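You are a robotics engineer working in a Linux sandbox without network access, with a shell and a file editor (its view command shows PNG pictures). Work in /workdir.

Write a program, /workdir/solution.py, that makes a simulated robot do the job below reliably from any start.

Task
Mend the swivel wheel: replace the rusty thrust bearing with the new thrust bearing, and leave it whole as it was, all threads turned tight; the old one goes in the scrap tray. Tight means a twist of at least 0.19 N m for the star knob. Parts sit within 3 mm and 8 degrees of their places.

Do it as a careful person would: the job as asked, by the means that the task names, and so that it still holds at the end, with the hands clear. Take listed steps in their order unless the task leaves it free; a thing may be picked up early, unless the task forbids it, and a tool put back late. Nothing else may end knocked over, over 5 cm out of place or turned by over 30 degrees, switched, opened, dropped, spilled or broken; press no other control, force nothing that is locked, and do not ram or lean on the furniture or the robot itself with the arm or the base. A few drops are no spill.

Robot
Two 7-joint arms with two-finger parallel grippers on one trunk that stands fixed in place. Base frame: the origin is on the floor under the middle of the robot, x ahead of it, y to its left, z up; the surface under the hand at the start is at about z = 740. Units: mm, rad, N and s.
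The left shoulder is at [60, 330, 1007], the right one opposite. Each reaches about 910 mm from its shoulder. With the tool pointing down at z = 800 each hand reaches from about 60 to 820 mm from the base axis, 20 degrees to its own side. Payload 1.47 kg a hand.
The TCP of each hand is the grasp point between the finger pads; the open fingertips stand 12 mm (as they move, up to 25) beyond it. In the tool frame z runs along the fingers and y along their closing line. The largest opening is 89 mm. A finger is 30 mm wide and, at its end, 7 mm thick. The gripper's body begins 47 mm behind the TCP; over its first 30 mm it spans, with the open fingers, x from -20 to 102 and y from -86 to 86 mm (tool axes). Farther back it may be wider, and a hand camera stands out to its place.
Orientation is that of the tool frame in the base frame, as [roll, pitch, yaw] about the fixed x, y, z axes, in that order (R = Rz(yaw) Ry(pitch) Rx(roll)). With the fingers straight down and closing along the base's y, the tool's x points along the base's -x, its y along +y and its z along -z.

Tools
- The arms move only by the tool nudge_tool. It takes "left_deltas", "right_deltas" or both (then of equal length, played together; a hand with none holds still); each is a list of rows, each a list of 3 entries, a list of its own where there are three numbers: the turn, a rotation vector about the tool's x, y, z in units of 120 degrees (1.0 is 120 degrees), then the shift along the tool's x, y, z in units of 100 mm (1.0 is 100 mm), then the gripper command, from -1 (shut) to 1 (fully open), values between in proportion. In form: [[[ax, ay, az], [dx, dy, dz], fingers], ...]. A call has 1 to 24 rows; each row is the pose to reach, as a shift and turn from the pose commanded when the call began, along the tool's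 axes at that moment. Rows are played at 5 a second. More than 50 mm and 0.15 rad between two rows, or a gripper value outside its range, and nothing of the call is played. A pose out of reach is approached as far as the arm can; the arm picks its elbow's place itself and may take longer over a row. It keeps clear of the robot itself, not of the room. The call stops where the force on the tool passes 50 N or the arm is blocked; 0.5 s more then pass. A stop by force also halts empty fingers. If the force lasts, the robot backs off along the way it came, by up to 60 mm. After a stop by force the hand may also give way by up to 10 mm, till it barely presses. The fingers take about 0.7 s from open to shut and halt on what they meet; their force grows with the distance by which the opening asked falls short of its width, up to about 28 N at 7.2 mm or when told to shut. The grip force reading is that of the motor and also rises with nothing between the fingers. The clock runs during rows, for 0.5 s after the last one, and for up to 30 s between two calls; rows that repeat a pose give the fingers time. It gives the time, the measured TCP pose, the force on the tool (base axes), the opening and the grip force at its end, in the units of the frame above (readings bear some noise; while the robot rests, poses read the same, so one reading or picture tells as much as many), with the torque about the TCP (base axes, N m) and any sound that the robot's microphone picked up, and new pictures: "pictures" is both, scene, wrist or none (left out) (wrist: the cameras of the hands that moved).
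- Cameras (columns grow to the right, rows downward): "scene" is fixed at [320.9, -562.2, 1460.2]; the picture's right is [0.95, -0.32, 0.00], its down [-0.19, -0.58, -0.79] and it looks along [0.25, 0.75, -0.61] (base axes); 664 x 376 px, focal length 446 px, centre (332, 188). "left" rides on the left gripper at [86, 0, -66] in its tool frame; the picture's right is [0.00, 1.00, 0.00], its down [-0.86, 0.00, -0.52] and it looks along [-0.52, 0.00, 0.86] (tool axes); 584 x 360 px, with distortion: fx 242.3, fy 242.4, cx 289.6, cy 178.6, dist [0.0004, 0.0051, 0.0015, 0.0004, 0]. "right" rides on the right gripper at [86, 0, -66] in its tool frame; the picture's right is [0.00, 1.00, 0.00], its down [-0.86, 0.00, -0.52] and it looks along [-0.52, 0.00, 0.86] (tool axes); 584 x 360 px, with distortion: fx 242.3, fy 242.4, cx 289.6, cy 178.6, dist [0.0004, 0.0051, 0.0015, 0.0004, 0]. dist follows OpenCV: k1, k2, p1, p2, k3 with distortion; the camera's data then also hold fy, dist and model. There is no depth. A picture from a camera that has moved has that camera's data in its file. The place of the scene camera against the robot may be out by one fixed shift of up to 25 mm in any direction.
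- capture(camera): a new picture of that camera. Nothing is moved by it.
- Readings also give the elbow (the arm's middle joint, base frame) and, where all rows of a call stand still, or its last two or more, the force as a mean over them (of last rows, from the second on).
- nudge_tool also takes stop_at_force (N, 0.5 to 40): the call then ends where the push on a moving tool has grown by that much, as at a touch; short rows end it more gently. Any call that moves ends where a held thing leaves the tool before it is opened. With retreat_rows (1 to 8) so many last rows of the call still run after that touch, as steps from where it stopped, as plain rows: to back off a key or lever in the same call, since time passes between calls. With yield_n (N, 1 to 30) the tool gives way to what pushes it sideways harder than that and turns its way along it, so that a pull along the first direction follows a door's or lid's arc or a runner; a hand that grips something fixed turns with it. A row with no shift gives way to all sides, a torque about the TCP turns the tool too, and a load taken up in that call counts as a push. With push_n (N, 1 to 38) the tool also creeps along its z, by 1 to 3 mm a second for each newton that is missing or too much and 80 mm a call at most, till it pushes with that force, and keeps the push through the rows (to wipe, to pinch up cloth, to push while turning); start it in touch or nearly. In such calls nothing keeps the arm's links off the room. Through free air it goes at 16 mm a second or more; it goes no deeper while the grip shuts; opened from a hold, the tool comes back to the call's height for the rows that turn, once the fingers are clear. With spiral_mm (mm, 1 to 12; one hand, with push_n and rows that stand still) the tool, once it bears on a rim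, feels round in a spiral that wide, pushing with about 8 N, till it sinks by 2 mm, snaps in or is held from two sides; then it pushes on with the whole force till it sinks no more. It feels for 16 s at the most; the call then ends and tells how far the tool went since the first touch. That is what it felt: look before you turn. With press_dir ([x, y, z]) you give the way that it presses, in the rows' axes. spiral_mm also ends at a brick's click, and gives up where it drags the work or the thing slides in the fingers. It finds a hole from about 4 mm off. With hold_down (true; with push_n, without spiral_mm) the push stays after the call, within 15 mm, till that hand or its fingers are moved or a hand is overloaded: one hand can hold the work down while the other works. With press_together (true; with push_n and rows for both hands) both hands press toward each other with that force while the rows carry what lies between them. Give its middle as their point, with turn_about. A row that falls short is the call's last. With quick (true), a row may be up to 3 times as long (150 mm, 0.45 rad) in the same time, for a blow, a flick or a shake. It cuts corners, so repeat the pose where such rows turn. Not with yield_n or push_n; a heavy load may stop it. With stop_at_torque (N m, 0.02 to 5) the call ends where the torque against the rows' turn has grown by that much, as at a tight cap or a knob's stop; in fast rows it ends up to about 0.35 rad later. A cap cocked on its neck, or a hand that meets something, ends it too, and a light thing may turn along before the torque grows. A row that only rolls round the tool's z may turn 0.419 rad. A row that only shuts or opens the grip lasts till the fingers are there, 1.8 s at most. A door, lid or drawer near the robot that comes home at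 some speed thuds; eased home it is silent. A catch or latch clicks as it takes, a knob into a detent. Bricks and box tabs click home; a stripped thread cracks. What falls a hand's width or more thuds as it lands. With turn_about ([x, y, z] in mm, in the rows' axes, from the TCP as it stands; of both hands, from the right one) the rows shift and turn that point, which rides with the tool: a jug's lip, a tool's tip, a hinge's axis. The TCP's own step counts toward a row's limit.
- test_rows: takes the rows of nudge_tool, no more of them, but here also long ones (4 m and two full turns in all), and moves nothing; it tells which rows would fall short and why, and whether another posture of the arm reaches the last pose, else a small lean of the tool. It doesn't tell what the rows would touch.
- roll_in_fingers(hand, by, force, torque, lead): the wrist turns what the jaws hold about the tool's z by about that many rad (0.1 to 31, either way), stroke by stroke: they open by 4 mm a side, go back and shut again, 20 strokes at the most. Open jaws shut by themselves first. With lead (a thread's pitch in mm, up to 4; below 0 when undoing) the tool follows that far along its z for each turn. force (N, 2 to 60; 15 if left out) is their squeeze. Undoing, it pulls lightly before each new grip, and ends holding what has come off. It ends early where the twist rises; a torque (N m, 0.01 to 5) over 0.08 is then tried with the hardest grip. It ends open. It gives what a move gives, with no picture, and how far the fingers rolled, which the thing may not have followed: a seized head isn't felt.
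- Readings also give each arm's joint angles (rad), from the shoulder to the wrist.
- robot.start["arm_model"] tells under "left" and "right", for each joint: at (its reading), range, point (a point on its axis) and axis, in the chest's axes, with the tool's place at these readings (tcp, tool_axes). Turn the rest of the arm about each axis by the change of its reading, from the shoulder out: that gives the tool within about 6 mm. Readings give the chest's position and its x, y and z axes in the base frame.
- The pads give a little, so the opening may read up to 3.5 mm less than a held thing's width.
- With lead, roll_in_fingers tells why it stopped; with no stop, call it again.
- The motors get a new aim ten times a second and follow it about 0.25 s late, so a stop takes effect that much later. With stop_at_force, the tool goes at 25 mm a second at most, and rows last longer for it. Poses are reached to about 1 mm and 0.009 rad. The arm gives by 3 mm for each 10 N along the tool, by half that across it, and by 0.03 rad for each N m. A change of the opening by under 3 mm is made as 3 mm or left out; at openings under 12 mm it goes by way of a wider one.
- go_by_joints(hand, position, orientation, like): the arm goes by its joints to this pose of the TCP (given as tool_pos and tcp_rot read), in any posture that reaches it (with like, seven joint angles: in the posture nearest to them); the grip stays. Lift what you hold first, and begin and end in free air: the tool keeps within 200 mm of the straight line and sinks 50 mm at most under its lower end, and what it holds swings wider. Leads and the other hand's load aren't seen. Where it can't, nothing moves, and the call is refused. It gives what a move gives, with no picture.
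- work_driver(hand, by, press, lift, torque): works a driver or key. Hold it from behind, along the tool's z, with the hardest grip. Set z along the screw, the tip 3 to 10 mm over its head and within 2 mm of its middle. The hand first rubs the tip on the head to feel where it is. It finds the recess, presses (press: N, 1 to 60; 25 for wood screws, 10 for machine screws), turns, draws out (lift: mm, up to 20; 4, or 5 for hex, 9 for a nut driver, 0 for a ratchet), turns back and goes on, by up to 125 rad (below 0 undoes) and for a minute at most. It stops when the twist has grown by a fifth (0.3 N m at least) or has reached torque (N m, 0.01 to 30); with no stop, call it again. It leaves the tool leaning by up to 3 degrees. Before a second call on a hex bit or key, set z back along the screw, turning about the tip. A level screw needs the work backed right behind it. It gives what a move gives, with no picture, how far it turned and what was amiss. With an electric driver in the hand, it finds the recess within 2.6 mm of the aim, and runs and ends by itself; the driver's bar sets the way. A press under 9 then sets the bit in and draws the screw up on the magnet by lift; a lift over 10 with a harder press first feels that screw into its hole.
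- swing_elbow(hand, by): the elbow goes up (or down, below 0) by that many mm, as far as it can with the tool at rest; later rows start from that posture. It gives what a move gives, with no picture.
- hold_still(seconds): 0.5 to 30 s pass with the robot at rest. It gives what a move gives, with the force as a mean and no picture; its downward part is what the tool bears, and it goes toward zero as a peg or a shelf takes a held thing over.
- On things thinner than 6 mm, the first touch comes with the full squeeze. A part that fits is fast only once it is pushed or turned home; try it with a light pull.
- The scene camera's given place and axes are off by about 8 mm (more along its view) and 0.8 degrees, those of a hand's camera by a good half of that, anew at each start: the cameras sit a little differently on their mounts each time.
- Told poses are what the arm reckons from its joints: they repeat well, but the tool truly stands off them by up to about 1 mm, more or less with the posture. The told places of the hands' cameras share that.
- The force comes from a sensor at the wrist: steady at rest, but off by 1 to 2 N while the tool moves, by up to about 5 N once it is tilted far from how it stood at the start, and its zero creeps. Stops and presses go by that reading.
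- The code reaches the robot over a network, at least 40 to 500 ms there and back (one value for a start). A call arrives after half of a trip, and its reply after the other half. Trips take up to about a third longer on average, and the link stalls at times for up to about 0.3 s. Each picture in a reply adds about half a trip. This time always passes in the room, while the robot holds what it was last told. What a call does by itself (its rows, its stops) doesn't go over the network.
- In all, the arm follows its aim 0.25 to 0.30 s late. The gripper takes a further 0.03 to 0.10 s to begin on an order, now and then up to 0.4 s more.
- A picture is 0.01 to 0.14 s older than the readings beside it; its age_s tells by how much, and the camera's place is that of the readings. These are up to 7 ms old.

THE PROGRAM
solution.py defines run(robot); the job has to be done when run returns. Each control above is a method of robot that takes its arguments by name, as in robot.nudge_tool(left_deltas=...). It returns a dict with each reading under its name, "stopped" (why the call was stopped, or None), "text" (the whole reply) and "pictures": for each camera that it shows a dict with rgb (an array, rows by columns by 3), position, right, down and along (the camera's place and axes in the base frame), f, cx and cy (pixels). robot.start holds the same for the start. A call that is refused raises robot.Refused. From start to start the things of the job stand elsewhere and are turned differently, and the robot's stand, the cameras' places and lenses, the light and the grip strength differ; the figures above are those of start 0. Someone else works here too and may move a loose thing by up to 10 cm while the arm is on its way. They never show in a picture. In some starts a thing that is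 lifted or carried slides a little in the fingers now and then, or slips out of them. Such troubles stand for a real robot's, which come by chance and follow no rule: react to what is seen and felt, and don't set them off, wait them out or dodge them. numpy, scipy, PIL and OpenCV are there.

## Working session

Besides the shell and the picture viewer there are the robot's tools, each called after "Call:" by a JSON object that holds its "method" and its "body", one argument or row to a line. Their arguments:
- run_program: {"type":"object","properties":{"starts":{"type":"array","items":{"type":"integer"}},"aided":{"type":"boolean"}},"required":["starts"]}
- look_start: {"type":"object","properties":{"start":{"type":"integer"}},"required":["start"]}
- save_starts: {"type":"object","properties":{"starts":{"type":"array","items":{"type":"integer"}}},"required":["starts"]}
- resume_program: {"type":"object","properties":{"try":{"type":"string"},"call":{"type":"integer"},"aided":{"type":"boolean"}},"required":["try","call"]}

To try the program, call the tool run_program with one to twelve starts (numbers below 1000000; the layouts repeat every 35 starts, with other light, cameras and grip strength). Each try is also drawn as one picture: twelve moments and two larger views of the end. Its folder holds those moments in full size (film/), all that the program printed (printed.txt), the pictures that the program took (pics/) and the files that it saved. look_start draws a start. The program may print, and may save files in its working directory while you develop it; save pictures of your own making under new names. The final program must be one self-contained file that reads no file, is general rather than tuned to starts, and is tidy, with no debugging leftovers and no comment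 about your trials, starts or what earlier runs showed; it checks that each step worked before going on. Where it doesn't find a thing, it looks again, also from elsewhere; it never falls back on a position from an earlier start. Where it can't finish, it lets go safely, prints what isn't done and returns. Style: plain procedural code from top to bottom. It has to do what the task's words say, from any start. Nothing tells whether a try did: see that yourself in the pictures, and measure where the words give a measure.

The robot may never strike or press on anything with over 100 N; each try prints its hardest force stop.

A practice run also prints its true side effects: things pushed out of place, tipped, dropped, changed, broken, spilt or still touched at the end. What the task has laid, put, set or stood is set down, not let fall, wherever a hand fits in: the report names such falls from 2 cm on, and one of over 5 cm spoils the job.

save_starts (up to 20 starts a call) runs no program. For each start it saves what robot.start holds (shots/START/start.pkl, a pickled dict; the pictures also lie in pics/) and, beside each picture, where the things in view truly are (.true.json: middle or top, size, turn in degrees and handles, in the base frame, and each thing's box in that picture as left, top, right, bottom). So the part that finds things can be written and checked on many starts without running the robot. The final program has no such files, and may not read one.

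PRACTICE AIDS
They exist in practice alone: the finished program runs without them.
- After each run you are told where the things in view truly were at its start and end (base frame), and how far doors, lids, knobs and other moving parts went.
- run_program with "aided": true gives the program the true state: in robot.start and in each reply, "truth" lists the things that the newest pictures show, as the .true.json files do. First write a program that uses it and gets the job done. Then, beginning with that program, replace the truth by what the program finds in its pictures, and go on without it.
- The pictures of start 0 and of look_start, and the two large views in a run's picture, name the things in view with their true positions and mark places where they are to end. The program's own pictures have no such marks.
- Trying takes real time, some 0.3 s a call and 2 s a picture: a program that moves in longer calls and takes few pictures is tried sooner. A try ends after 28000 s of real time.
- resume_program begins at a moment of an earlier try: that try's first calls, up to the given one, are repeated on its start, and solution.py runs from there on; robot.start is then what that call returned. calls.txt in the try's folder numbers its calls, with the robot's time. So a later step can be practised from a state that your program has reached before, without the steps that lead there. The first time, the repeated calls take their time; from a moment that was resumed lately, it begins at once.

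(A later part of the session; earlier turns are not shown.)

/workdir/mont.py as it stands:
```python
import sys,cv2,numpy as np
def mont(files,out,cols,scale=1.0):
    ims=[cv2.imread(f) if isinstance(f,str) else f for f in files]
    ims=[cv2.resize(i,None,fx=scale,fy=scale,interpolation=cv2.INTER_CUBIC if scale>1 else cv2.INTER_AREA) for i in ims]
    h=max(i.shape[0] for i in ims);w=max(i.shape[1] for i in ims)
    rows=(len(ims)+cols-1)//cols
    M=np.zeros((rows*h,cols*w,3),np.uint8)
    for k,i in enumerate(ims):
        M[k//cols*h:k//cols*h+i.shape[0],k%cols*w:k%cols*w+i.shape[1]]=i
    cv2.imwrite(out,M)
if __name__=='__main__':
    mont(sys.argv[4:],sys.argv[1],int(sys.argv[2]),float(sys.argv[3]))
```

View /workdir/v/a.png

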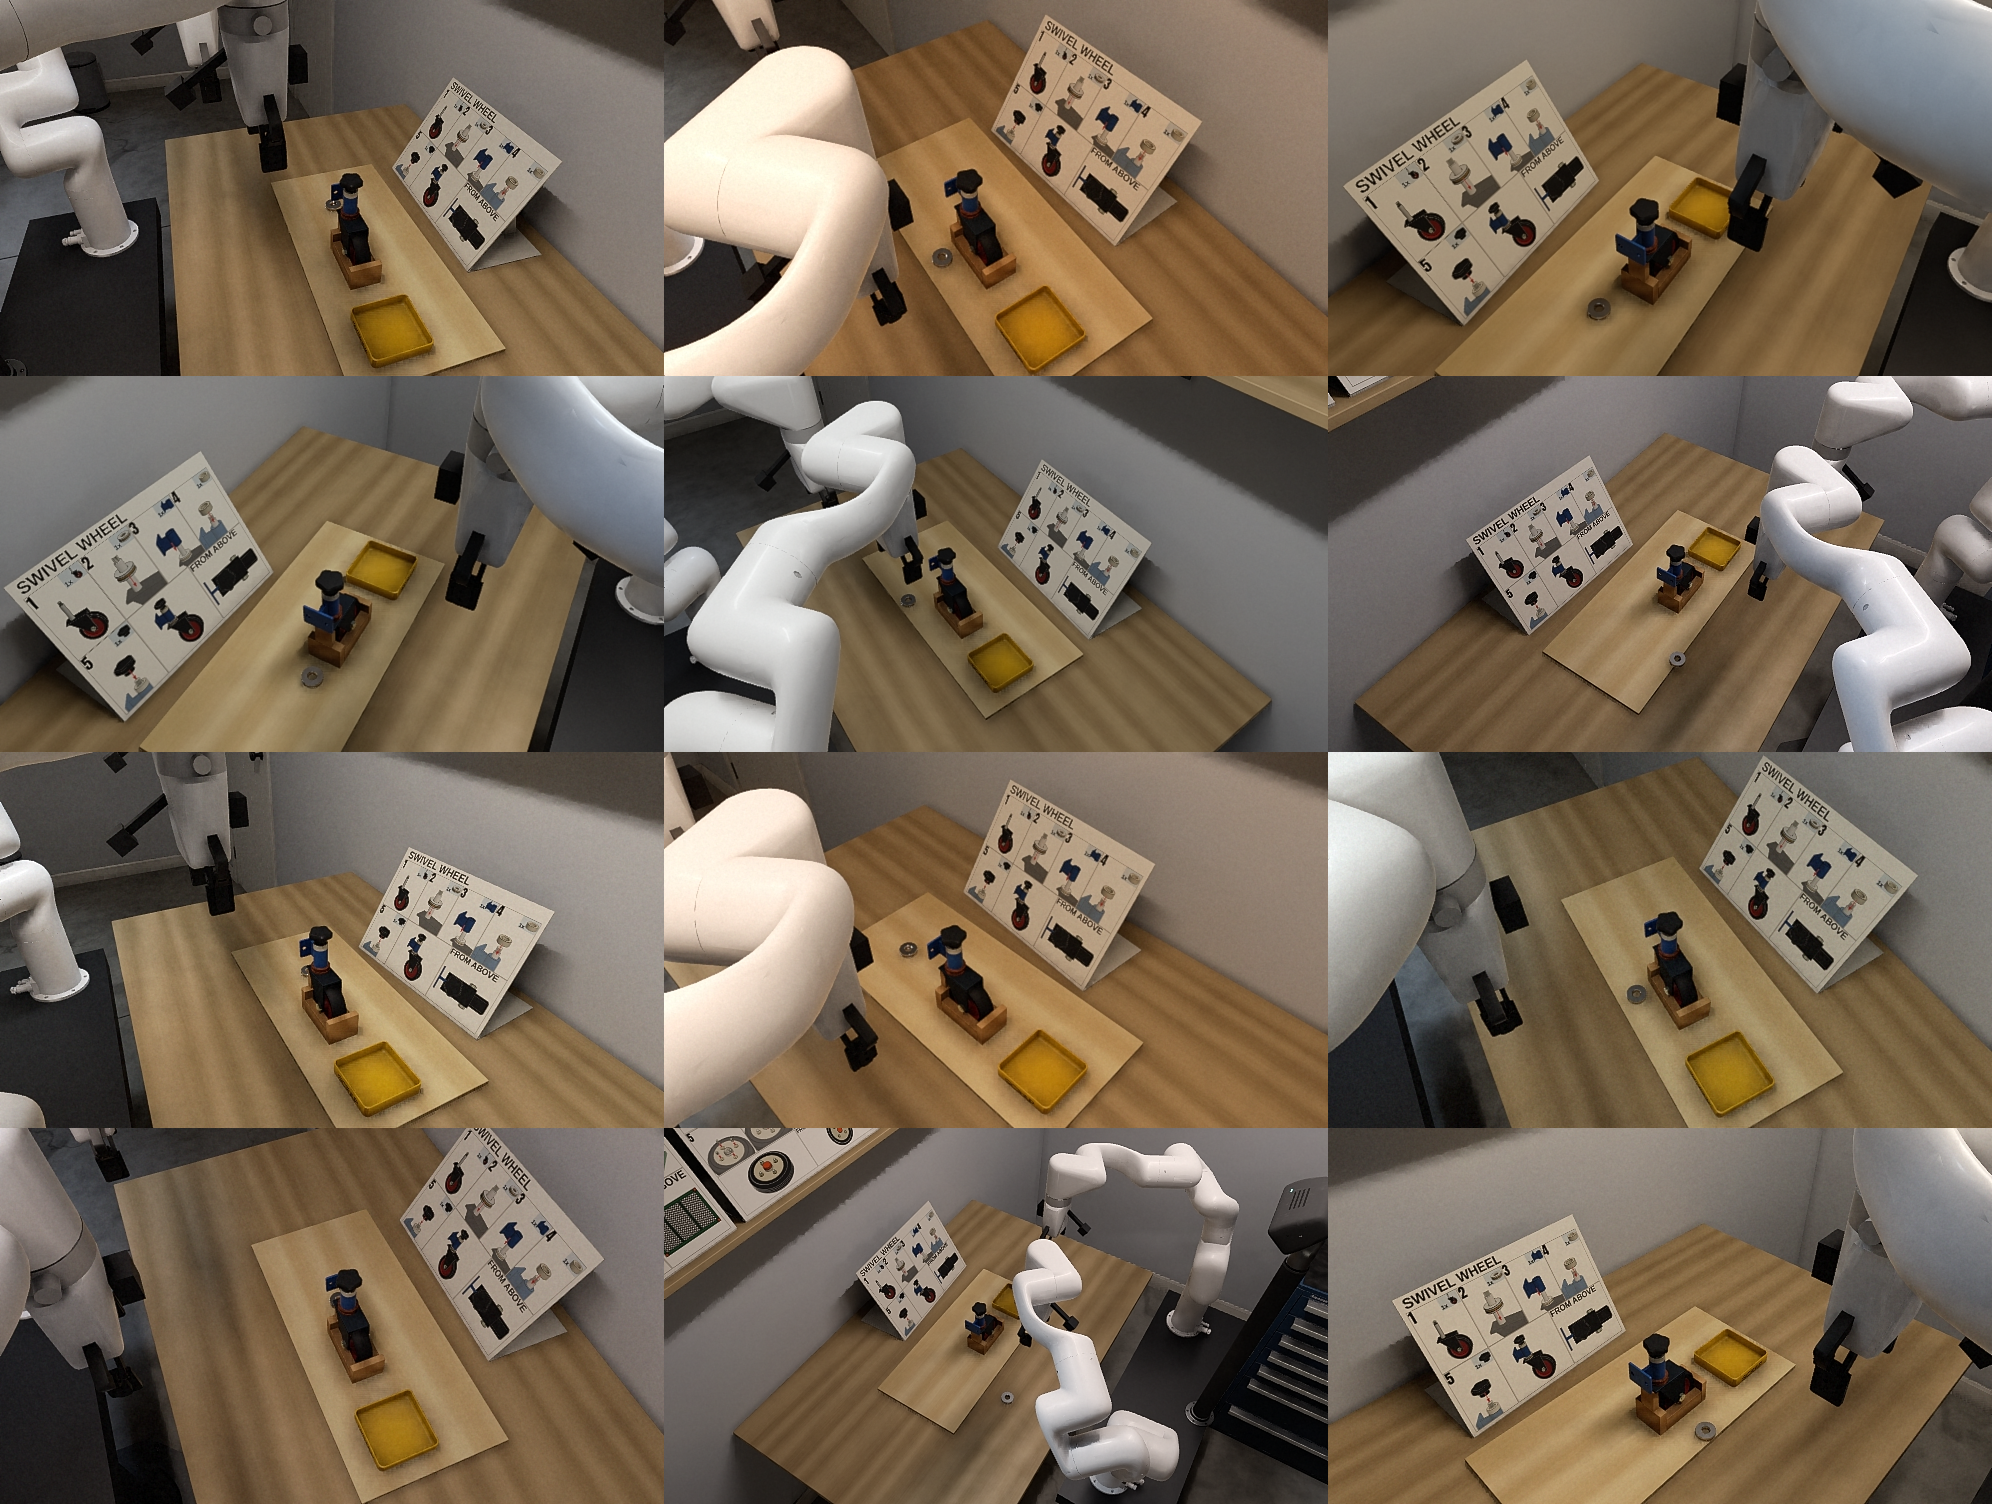

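View /workdir/v/b.png

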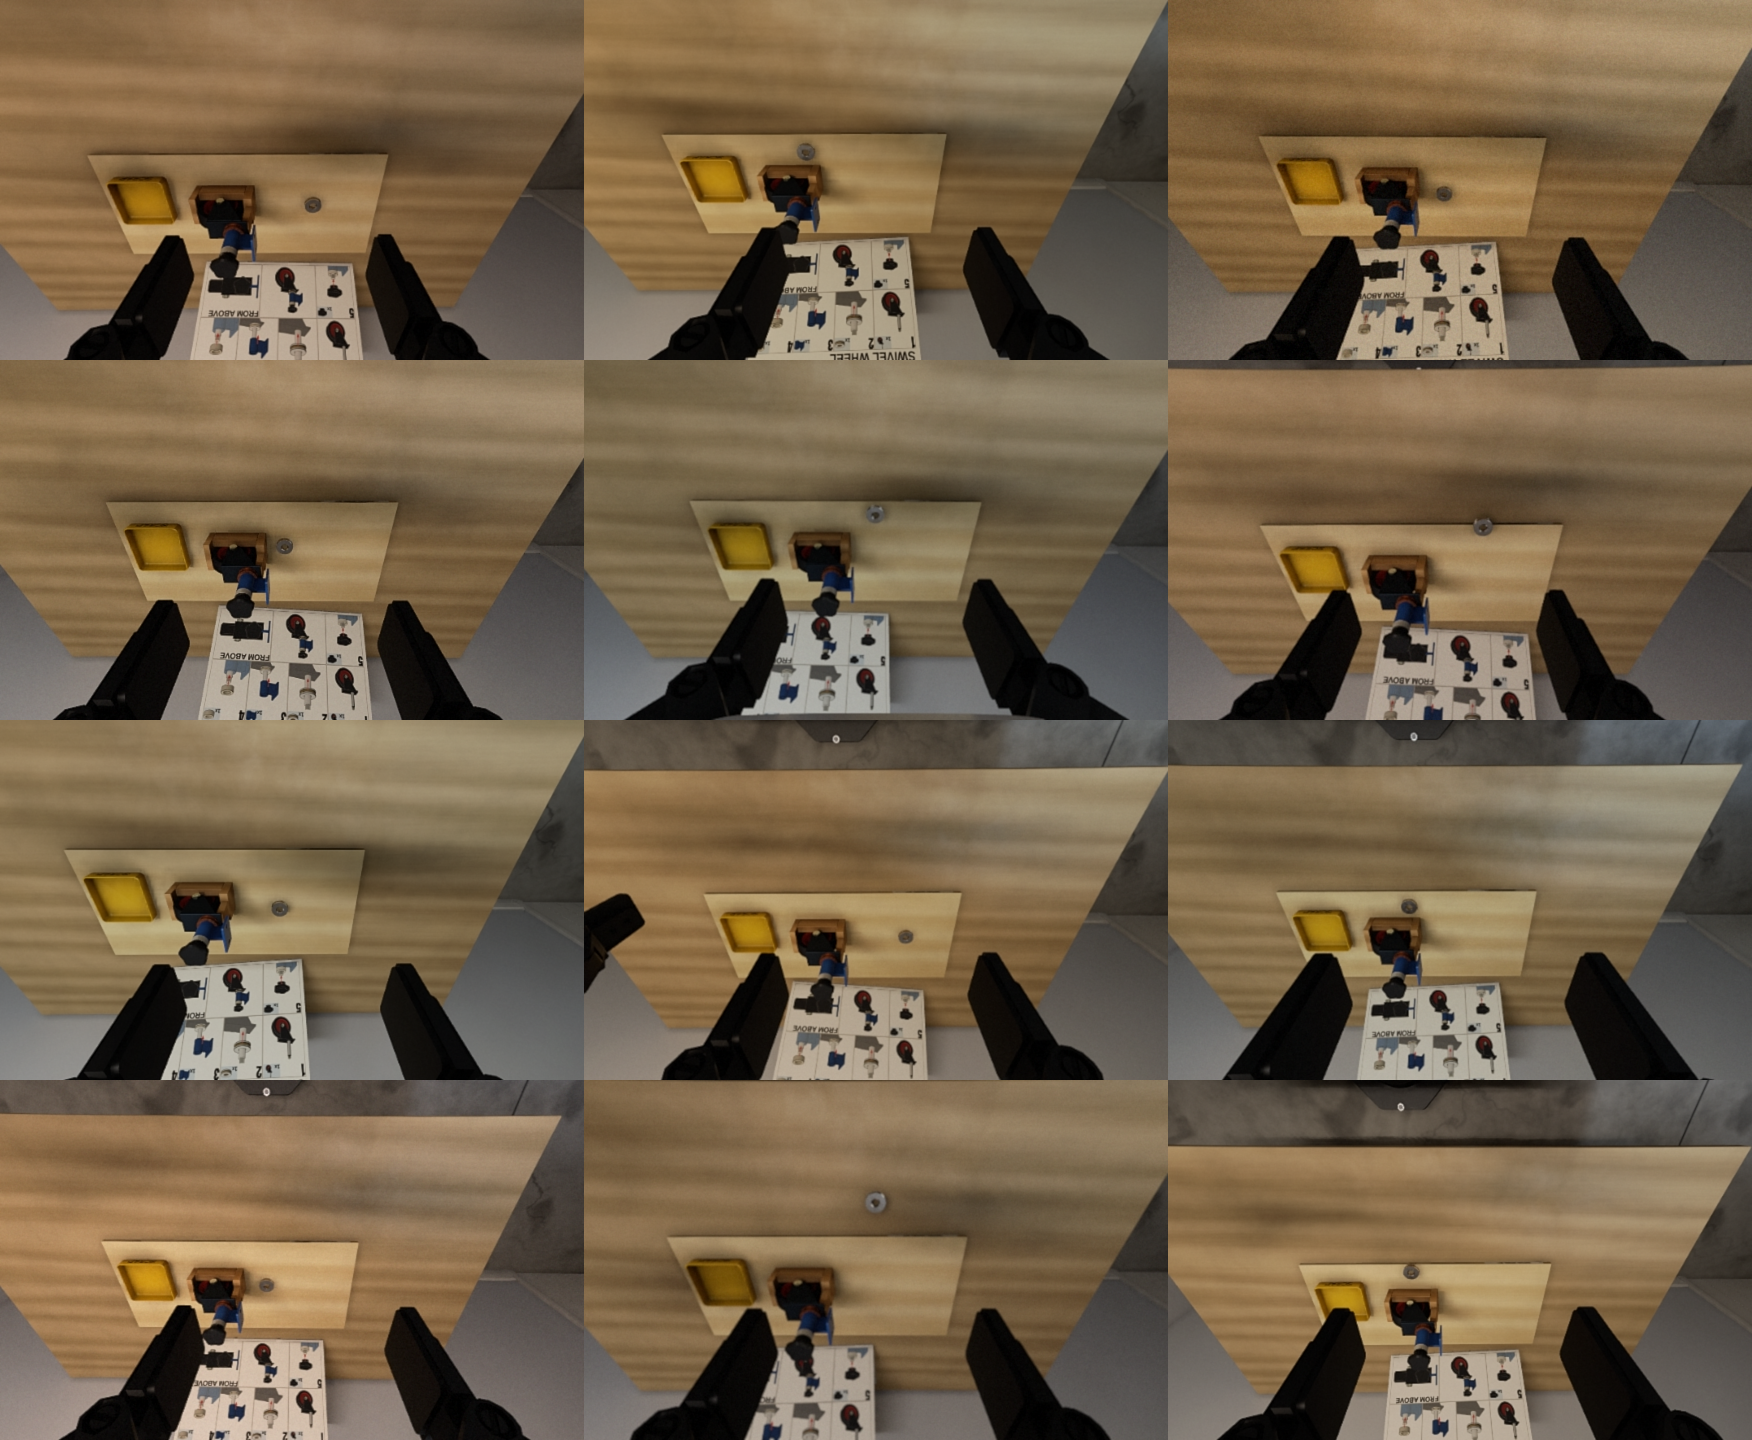

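View /workdir/v/c.png

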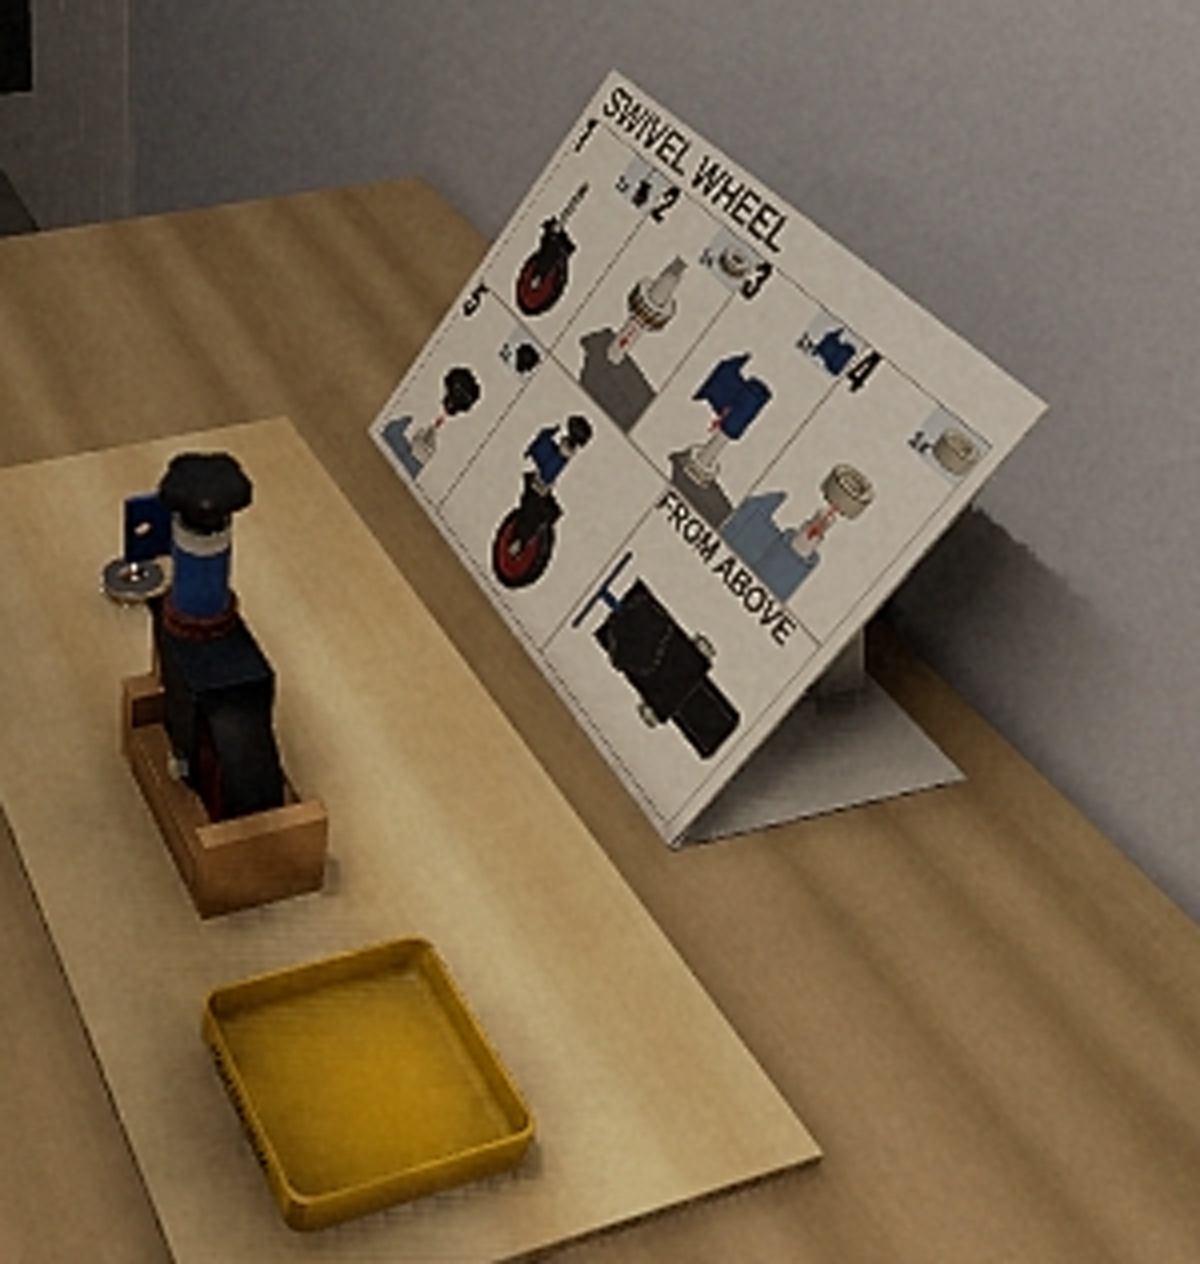

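```bash
cd /workdir
cat > lib0.py <<'E'
import numpy as np, cv2, pickle
from scipy.spatial.transform import Rotation as Rot
def pose(r,h):
    return np.array(r[h+'_tool_pos'],float), Rot.from_euler('xyz',r[h+'_tcp_rot']).as_matrix()
def down(yaw=0.0,lean=0.0):
    return Rot.from_euler('z',yaw).as_matrix()@Rot.from_euler('y',-lean).as_matrix()@np.diag([-1.,1,-1])
class S: pass
def init(robot):
    S.robot=robot; S.r=robot.start; S.g={'left':1.0,'right':1.0}; S.n=0
def go(h,p,R=None,g=None,step=40,pic=None,hold=0,**kw):
    p0,R0=pose(S.r,h)
    if R is None: R=R0
    if g is not None: S.g[h]=g
    d=R0.T@(np.array(p,float)-p0); w=Rot.from_matrix(R0.T@R).as_rotvec()
    n=int(max(1,np.ceil(np.linalg.norm(d)/step),np.ceil(np.linalg.norm(w)/0.14)))
    if n+hold>24:
        f=20/n
        go(h,p0+f*(np.array(p)-p0),R0@Rot.from_rotvec(w*f).as_matrix(),None,step,**kw)
        if S.r['stopped']: return S.r
        return go(h,p,R,None,step,pic,hold,**kw)
    rows=[[list(w*min(1,(i+1)/n)/np.radians(120)),list(d*min(1,(i+1)/n)/100),S.g[h]] for i in range(n+hold)]
    a={h+'_deltas':rows}
    if pic: a['pictures']=pic
    S.r=S.robot.nudge_tool(**a,**kw)
    show(h)
    return S.r
def show(h):
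    r=S.r
    print('t',r['time'],h,r[h+'_tool_pos'],r[h+'_tcp_rot'],'F',r[h+'_contact_force'],'T',r[h+'_wrist_torque'],'w',r[h+'_grip_width'],r[h+'_gripper_force'],r['stopped'])
def truth(r):
    return {t['name']:t for t in r['truth']}
E
cat > e1.py <<'E'
def run(robot):
    init(robot)
    print(robot.start['truth'])
    T=truth(robot.start)
    c=np.array(T['star knob']['centre'])
    h='left'
    go('right',[300,-330,1150])
    go(h,[c[0]-60,c[1],1040],down(),pic='both')
    print(S.r['text'])
    go(h,[c[0],c[1],990],down(),pic='wrist')
    go(h,[c[0],c[1],955],down(),pic='wrist')
    go(h,[c[0],c[1],1000],down())
    go(h,[c[0]-70,c[1],1000],down())
    go(h,[c[0]-70,c[1],930],down(0,0.7),pic='wrist')
    go(h,[c[0]-70,c[1],880],down(0,0.7),pic='wrist')
    go(h,[c[0]-90,c[1],1020],down())
    go(h,[c[0],c[1]+70,1020],down(-np.pi/2))
    go(h,[c[0],c[1]+80,930],down(-np.pi/2,0.5),pic='wrist')
    go(h,[c[0],c[1]+164,900],down(),pic='wrist')
    go(h,[594,264,830],down(),pic='wrist')
    go(h,[594,264,790],down(),pic='wrist')
    for g in [1,0.5,0.2,0,-0.2,-0.4,-0.7,-1]:
        go(h,[520,300,800],down(),g=g,hold=5,pic='wrist')
        go(h,[520,300,750],down(),step=2.5,stop_at_force=3)
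        print(S.r['text'] if g==1 else '')
        go(h,[520,300,800],down())
    go(h,[650,130,1030],down(0,0.3),g=1,pic='wrist')
E
cat lib0.py e1.py > solution.py
```

```text
(no output)
```

Call:
{"method": "run_program", "body": {
  "starts": [0],
  "aided": true
}}

```text
start 0: the program ran to its end; ended at 80 s after 39 calls; force stops 0; side effects: none; picture: runs/003_start0/film.png
truly, at the start (base frame, mm): new thrust bearing middle [594.0, 264.0, 758.0], turned -144.0 degrees; swivel bracket middle [575.0, 115.0, 898.0], turned -90.0 degrees; height collar middle [575.0, 100.0, 925.0], turned -90.0 degrees; star knob middle [575.0, 100.0, 945.0], turned -90.0 degrees; rusty thrust bearing middle [575.0, 100.0, 871.0], turned -90.0 degrees; scrap top [575.0, -125.0, 756.0], turned -90.0 degrees; swivel wheel fork middle [575.0, 68.0, 848.0], turned -90.0 degrees
truly, at the end (base frame, mm): new thrust bearing middle [594.0, 264.0, 758.0], turned -144.0 degrees; swivel bracket middle [575.0, 115.0, 898.0], turned -90.0 degrees; height collar middle [575.0, 100.0, 925.0], turned -90.0 degrees; star knob middle [575.0, 100.0, 945.0], turned -90.0 degrees; rusty thrust bearing middle [575.0, 100.0, 871.0], turned -90.0 degrees; scrap top [575.0, -125.0, 756.0], turned -90.0 degrees; swivel wheel fork middle [575.0, 68.0, 848.0], turned -90.0 degrees; swivel wheel kit board middle [615.0, 100.0, 800.0], turned -90.0 degrees; swivel wheel leaflet middle [907.0, 179.0, 873.0], turned -92.0 degrees; scrap tray middle [575.0, -125.0, 766.0], turned -90.0 degrees
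0.0] w 44.9 0.1 None
t 51.9 left [520.0, 300.1, 775.7] [-3.138, -0.002, 3.136] F [-0.2, 0.1, 0.1] T [-0.01, 0.01, 0.01] w 44.9 0.0 stopped in row 12 (left hand): the force on the tool changed by as much as was asked; the commanded pose now lies on the row's line, as far along as the tool got

t 52.9 left [519.8, 299.3, 800.1] [3.138, 0.002, -3.138] F [-0.2, 0.0, 0.4] T [-0.01, -0.03, 0.01] w 44.9 0.1 None
t 54.9 left [520.4, 300.3, 800.1] [-3.136, -0.002, -3.138] F [-0.1, 0.1, 0.0] T [-0.01, -0.01, 0.0] w 36.0 0.0 None
t 58.0 left [520.5, 300.2, 776.3] [-3.138, -0.002, 3.137] F [0.1, 0.1, 0.0] T [-0.02, 0.05, 0.0] w 36.0 0.0 stopped in row 12 (left hand): the force on the tool changed by as much as was asked; the commanded pose now lies on the row's line, as far along as the tool got

t 59.0 left [519.9, 299.5, 799.9] [3.138, 0.002, -3.138] F [0.4, 0.2, -0.3] T [-0.02, 0.05, 0.0] w 36.0 0.1 None
t 60.9 left [520.3, 300.7, 799.8] [3.137, 0.002, -3.138] F [0.2, -0.1, -0.3] T [0.02, 0.04, 0.0] w 26.9 0.0 None
t 64.1 left [520.0, 299.9, 776.8] [-3.141, 0.0, 3.138] F [-0.1, -0.1, 0.3] T [-0.01, 0.02, 0.01] w 26.9 0.0 stopped in row 12 (left hand): the force on the tool changed by as much as was asked; the commanded pose now lies on the row's line, as far along as the tool got

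t 65.0 left [519.3, 300.3, 800.5] [-3.141, 0.0, 3.138] F [0.0, 0.3, -0.4] T [-0.03, 0.01, 0.01] w 26.9 0.0 None
t 67.0 left [520.6, 299.7, 799.5] [-3.141, 0.0, -3.137] F [-0.2, 0.0, -0.1] T [0.0, -0.02, 0.01] w 12.8 0.0 None
t 70.0 left [520.1, 300.1, 777.2] [-3.141, 0.0, -3.137] F [-0.1, 0.1, 0.3] T [-0.03, 0.01, 0.0] w 12.8 0.1 stopped in row 11 (left hand): the force on the tool changed by as much as was asked; the commanded pose now lies on the row's line, as far along as the tool got

t 71.0 left [519.6, 300.4, 799.7] [3.142, 0.0, 3.138] F [0.1, 0.1, -0.3] T [0.0, 0.01, 0.0] w 12.8 0.0 None
t 72.9 left [520.6, 299.8, 799.6] [3.142, 0.0, 3.138] F [-0.1, 0.0, 0.1] T [0.0, -0.01, 0.0] w 0.0 22.1 None
t 76.1 left [520.1, 300.2, 776.3] [3.142, 0.0, 3.138] F [0.1, 0.2, 0.2] T [-0.03, -0.02, 0.01] w 0.0 22.5 stopped in row 12 (left hand): the force on the tool changed by as much as was asked; the commanded pose now lies on the row's line, as far along as the tool got

t 77.1 left [520.6, 299.8, 799.6] [3.14, 0.0, -3.136] F [0.3, 0.4, -0.3] T [-0.05, 0.04, 0.0] w 0.0 22.4 None
t 79.4 left [650.3, 131.0, 1029.9] [-3.14, 0.291, -3.136] F [0.5, 0.9, -0.6] T [-0.09, 0.05, -0.05] w 88.7 0.1 None
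```

```bash
cd /workdir; ls runs/003_start0 runs/003_start0/*/; cut -c1-260 runs/003_start0/printed.txt | grep -v '^$' | head -90; cat runs/003_start0/calls.txt | cut -c1-200 | head -5
```

```text
runs/003_start0:
calls.txt
film
film.png
pics
printed.txt
solution.py

runs/003_start0/film/:
00_0s.png
01_5s.png
02_15s.png
03_21s.png
04_26s.png
05_33s.png
06_46s.png
07_52s.png
08_58s.png
09_64s.png
10_76s.png
11_80s.png

runs/003_start0/pics/:
000_left.json
000_left.png
000_right.json
000_right.png
000_scene.json
000_scene.png
002_left.json
002_left.png
002_scene.json
002_scene.png
003_left.json
003_left.png
004_left.json
004_left.png
008_left.json
008_left.png
009_left.json
009_left.png
013_left.json
013_left.png
015_left.json
015_left.png
016_left.json
016_left.png
017_left.json
017_left.png
019_left.json
019_left.png
023_left.json
023_left.png
027_left.json
027_left.png
031_left.json
031_left.png
035_left.json
035_left.png
039_left.json
039_left.png
043_left.json
043_left.png
047_left.json
047_left.png
051_left.json
051_left.png
[{'name': 'new thrust bearing', 'centre': [594.0, 264.0, 758.0], 'size': [40.0, 40.0, 12.0], 'yaw': -144.0, 'tilt': 0, 'foot_top_z': [752.0, 764.0]}, {'name': 'swivel bracket', 'centre': [575.0, 115.0, 898.0], 'size': [59.0, 56.0, 42.0], 'yaw': -90.0, 'tilt': 
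t 2.8 right [299.8, -329.6, 1150.1] [-3.141, 0.0, -3.14] F [0.0, 0.2, 0.1] T [-0.04, 0.01, 0.0] w 88.7 0.1 None
t 4.9 left [515.4, 100.0, 1039.3] [3.14, -0.002, 3.141] F [0.2, -0.1, 0.0] T [0.0, 0.03, 0.0] w 88.7 0.0 None
time: 4.9
left_tool_pos: [515.4, 100.0, 1039.3]
left_tcp_rot: [3.14, -0.002, 3.141]
left_contact_force: [0.2, -0.1, 0.0]
left_wrist_torque: [0.0, 0.03, 0.0]
left_grip_width: 88.7
left_gripper_force: 0.0
left_joint angles: [1.349, 0.176, -0.963, 1.703, 0.148, 1.34, -2.782]
left_elbow: [120.0, 261.2, 1290.1]
right_tool_pos: [299.9, -329.8, 1150.0]
right_tcp_rot: [-3.141, 0.0, -3.14]
right_contact_force: [-0.1, 0.3, 0.1]
right_wrist_torque: [-0.04, -0.02, 0.0]
right_grip_width: 88.7
right_gripper_force: 0.1
right_joint angles: [0.511, -0.787, -0.262, 2.122, -0.19, 1.785, -2.861]
right_elbow: [-83.1, -426.0, 1250.0]
left joints allow a turn about the tool's z of: [0.175, -6.283]
chest position: [-0.2, -0.0, 1006.9]
chest axes: [[1.0, -0.0001, 0.0], [0.0001, 1.0, 0.0001], [0.0, -0.0001, 1.0]]
t 6.3 left [575.4, 99.7, 990.8] [-3.141, -0.002, 3.141] F [0.2, -0.2, 0.8] T [0.02, 0.03, 0.0] w 88.7 0.0 None
t 7.5 left [574.1, 101.5, 954.5] [-3.141, 0.0, -3.14] F [0.0, -0.4, 0.0] T [0.06, 0.01, 0.0] w 88.7 0.1 None
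t 8.8 left [575.6, 99.7, 1001.1] [-3.141, 0.002, -3.14] F [0.3, -0.1, 0.2] T [0.02, 0.05, -0.01] w 88.7 0.0 None
t 10.0 left [504.7, 99.7, 998.9] [-3.141, 0.002, -3.14] F [-0.2, 0.2, 0.0] T [-0.03, -0.03, 0.0] w 88.7 0.1 None
t 11.7 left [505.0, 99.2, 929.8] [3.14, 0.702, 3.141] F [-0.2, 0.7, -0.4] T [-0.05, -0.03, -0.08] w 88.7 0.1 None
t 13.0 left [505.4, 100.8, 880.8] [3.14, 0.702, -3.14] F [0.2, 0.7, -0.5] T [-0.03, 0.0, -0.07] w 88.7 0.1 None
t 15.2 left [484.8, 99.6, 1019.8] [-3.138, 0.0, 3.133] F [0.0, 0.4, -0.1] T [-0.05, 0.0, 0.0] w 88.7 0.1 None
t 19.9 left [546.1, 148.2, 1019.9] [-3.14, -0.003, 2.07] F [0.1, 0.0, 0.1] T [0.0, 0.02, -0.01] w 88.7 0.0 None
t 20.8 left [546.9, 148.6, 1017.5] [-3.131, 0.002, 2.07] F [0.4, 0.0, -0.1] T [0.0, 0.06, 0.0] w 88.7 0.1 None
t 23.3 left [575.0, 264.7, 900.3] [3.14, 0.0, 3.138] F [0.1, 0.3, 0.1] T [-0.04, 0.02, -0.01] w 88.7 0.1 None
t 24.6 left [594.1, 263.9, 830.5] [3.138, 0.0, -3.137] F [-0.2, 0.2, 0.4] T [-0.03, -0.02, 0.01] w 88.7 0.0 None
t 26.0 left [594.2, 263.8, 789.8] [-3.138, -0.002, 3.136] F [0.1, -0.4, -0.2] T [0.03, 0.01, -0.01] w 88.7 0.1 None
t 28.5 left [519.7, 300.4, 799.5] [-3.14, 0.001, -3.142] F [0.0, 0.0, -0.2] T [0.01, -0.01, 0.0] w 88.7 0.0 None
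t 32.6 left [519.8, 299.7, 764.2] [-3.141, 0.0, -3.142] F [0.2, 0.0, 0.4] T [-0.03, 0.01, 0.0] w 88.7 0.1 stopped in row 16 (left hand): the force on the tool changed by as much as was asked; the commanded pose now lies on the row's line, as far along as the t
time: 32.6
left_tool_pos: [519.8, 299.7, 764.2]
left_tcp_rot: [-3.141, 0.0, -3.142]
left_contact_force: [0.2, 0.0, 0.4]
left_wrist_torque: [-0.03, 0.01, 0.0]
left_grip_width: 88.7
left_gripper_force: 0.1
left_joint angles: [-1.225, 1.726, 1.649, 2.161, -1.658, 1.723, -2.218]
left_elbow: [207.9, 584.8, 966.1]
right_tool_pos: [300.2, -329.3, 1149.9]
right_tcp_rot: [-3.141, 0.0, -3.14]
right_contact_force: [-0.5, 0.3, -0.2]
right_wrist_torque: [-0.04, -0.08, -0.01]
right_grip_width: 88.7
right_gripper_force: 0.1
right_joint angles: [0.511, -0.785, -0.262, 2.122, -0.188, 1.784, -2.859]
right_elbow: [-83.1, -426.0, 1250.0]
left joints allow a turn about the tool's z of: [0.698, -5.236]
chest position: [-0.2, 0.1, 1006.9]
chest axes: [[1.0, 0.0, 0.0], [0.0, 1.0, 0.0], [0.0, 0.0, 1.0]]
stopped in row 16 (left hand): the force on the tool changed by as much as was asked; the commanded pose now lies on the row's line, as far along as the tool got
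t 33.7 left [520.5, 299.9, 800.0] [-3.14, 0.001, -3.142] F [-0.2, 0.1, 0.0] T [-0.01, -0.03, 0.0] w 88.7 0.1 None
t 35.8 left [519.6, 300.1, 799.9] [3.138, 0.003, -3.135] F [0.1, 0.1, -0.1] T [-0.01, 0.03, 0.0] w 66.8 0.0 None
t 39.4 left [520.2, 300.3, 771.5] [3.14, 0.0, 3.14] F [0.0, -0.2, 0.1] T [-0.02, 0.03, 0.0] w 66.8 0.2 stopped in row 14 (left hand): the force on the tool changed by as much as was asked; the commanded pose now lies on the row's line, as far along as the tool
t 40.4 left [519.7, 299.8, 800.2] [3.138, 0.002, 3.14] F [0.5, 0.2, 0.1] T [-0.03, 0.05, 0.0] w 66.8 0.0 None
t 42.3 left [519.9, 299.8, 800.2] [-3.136, -0.002, -3.138] F [-0.1, -0.2, -0.2] T [0.03, -0.01, 0.0] w 52.9 0.0 None
t 45.7 left [520.3, 300.2, 774.4] [-3.138, -0.002, -3.138] F [-0.3, 0.0, 0.3] T [-0.03, -0.01, 0.01] w 52.9 0.0 stopped in row 13 (left hand): the force on the tool changed by as much as was asked; the commanded pose now lies on the row's line, as far along as
t 46.7 left [519.5, 300.2, 799.5] [3.138, 0.002, -3.138] F [0.1, 0.1, 0.1] T [-0.01, 0.03, 0.01] w 52.9 0.1 None
t 48.6 left [519.8, 300.1, 800.7] [3.138, 0.002, 3.136] F [-0.1, 0.0, -0.3] T [0.0, -0.02, 0.0] w 44.9 0.1 None
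t 51.9 left [520.0, 300.1, 775.7] [-3.138, -0.002, 3.136] F [-0.2, 0.1, 0.1] T [-0.01, 0.01, 0.01] w 44.9 0.0 stopped in row 12 (left hand): the force on the tool changed by as much as was asked; the commanded pose now lies on the row's line, as far along as t
t 52.9 left [519.8, 299.3, 800.1] [3.138, 0.002, -3.138] F [-0.2, 0.0, 0.4] T [-0.01, -0.03, 0.01] w 44.9 0.1 None
t 54.9 left [520.4, 300.3, 800.1] [-3.136, -0.002, -3.138] F [-0.1, 0.1, 0.0] T [-0.01, -0.01, 0.0] w 36.0 0.0 None
t 58.0 left [520.5, 300.2, 776.3] [-3.138, -0.002, 3.137] F [0.1, 0.1, 0.0] T [-0.02, 0.05, 0.0] w 36.0 0.0 stopped in row 12 (left hand): the force on the tool changed by as much as was asked; the commanded pose now lies on the row's line, as far along as the
t 59.0 left [519.9, 299.5, 799.9] [3.138, 0.002, -3.138] F [0.4, 0.2, -0.3] T [-0.02, 0.05, 0.0] w 36.0 0.1 None
t 60.9 left [520.3, 300.7, 799.8] [3.137, 0.002, -3.138] F [0.2, -0.1, -0.3] T [0.02, 0.04, 0.0] w 26.9 0.0 None
t 64.1 left [520.0, 299.9, 776.8] [-3.141, 0.0, 3.138] F [-0.1, -0.1, 0.3] T [-0.01, 0.02, 0.01] w 26.9 0.0 stopped in row 12 (left hand): the force on the tool changed by as much as was asked; the commanded pose now lies on the row's line, as far along as the
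t 65.0 left [519.3, 300.3, 800.5] [-3.141, 0.0, 3.138] F [0.0, 0.3, -0.4] T [-0.03, 0.01, 0.01] w 26.9 0.0 None
t 67.0 left [520.6, 299.7, 799.5] [-3.141, 0.0, -3.137] F [-0.2, 0.0, -0.1] T [0.0, -0.02, 0.01] w 12.8 0.0 None
t 70.0 left [520.1, 300.1, 777.2] [-3.141, 0.0, -3.137] F [-0.1, 0.1, 0.3] T [-0.03, 0.01, 0.0] w 12.8 0.1 stopped in row 11 (left hand): the force on the tool changed by as much as was asked; the commanded pose now lies on the row's line, as far along as the 
t 71.0 left [519.6, 300.4, 799.7] [3.142, 0.0, 3.138] F [0.1, 0.1, -0.3] T [0.0, 0.01, 0.0] w 12.8 0.0 None
t 72.9 left [520.6, 299.8, 799.6] [3.142, 0.0, 3.138] F [-0.1, 0.0, 0.1] T [0.0, -0.01, 0.0] w 0.0 22.1 None
t 76.1 left [520.1, 300.2, 776.3] [3.142, 0.0, 3.138] F [0.1, 0.2, 0.2] T [-0.03, -0.02, 0.01] w 0.0 22.5 stopped in row 12 (left hand): the force on the tool changed by as much as was asked; the commanded pose now lies on the row's line, as far along as the t
t 77.1 left [520.6, 299.8, 799.6] [3.14, 0.0, -3.136] F [0.3, 0.4, -0.3] T [-0.05, 0.04, 0.0] w 0.0 22.4 None
t 79.4 left [650.3, 131.0, 1029.9] [-3.14, 0.291, -3.136] F [0.5, 0.9, -0.6] T [-0.09, 0.05, -0.05] w 88.7 0.1 None
1 2.8 s nudge_tool
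2 4.9 s nudge_tool
3 6.3 s nudge_tool
4 7.5 s nudge_tool
5 8.8 s nudge_tool
```

```bash
cd /workdir; python3 mont.py v/a.png 2 1.6 runs/003_start0/pics/{002,003,004,008,009,013,016,017}_left.png
```

```text
(no output)
```

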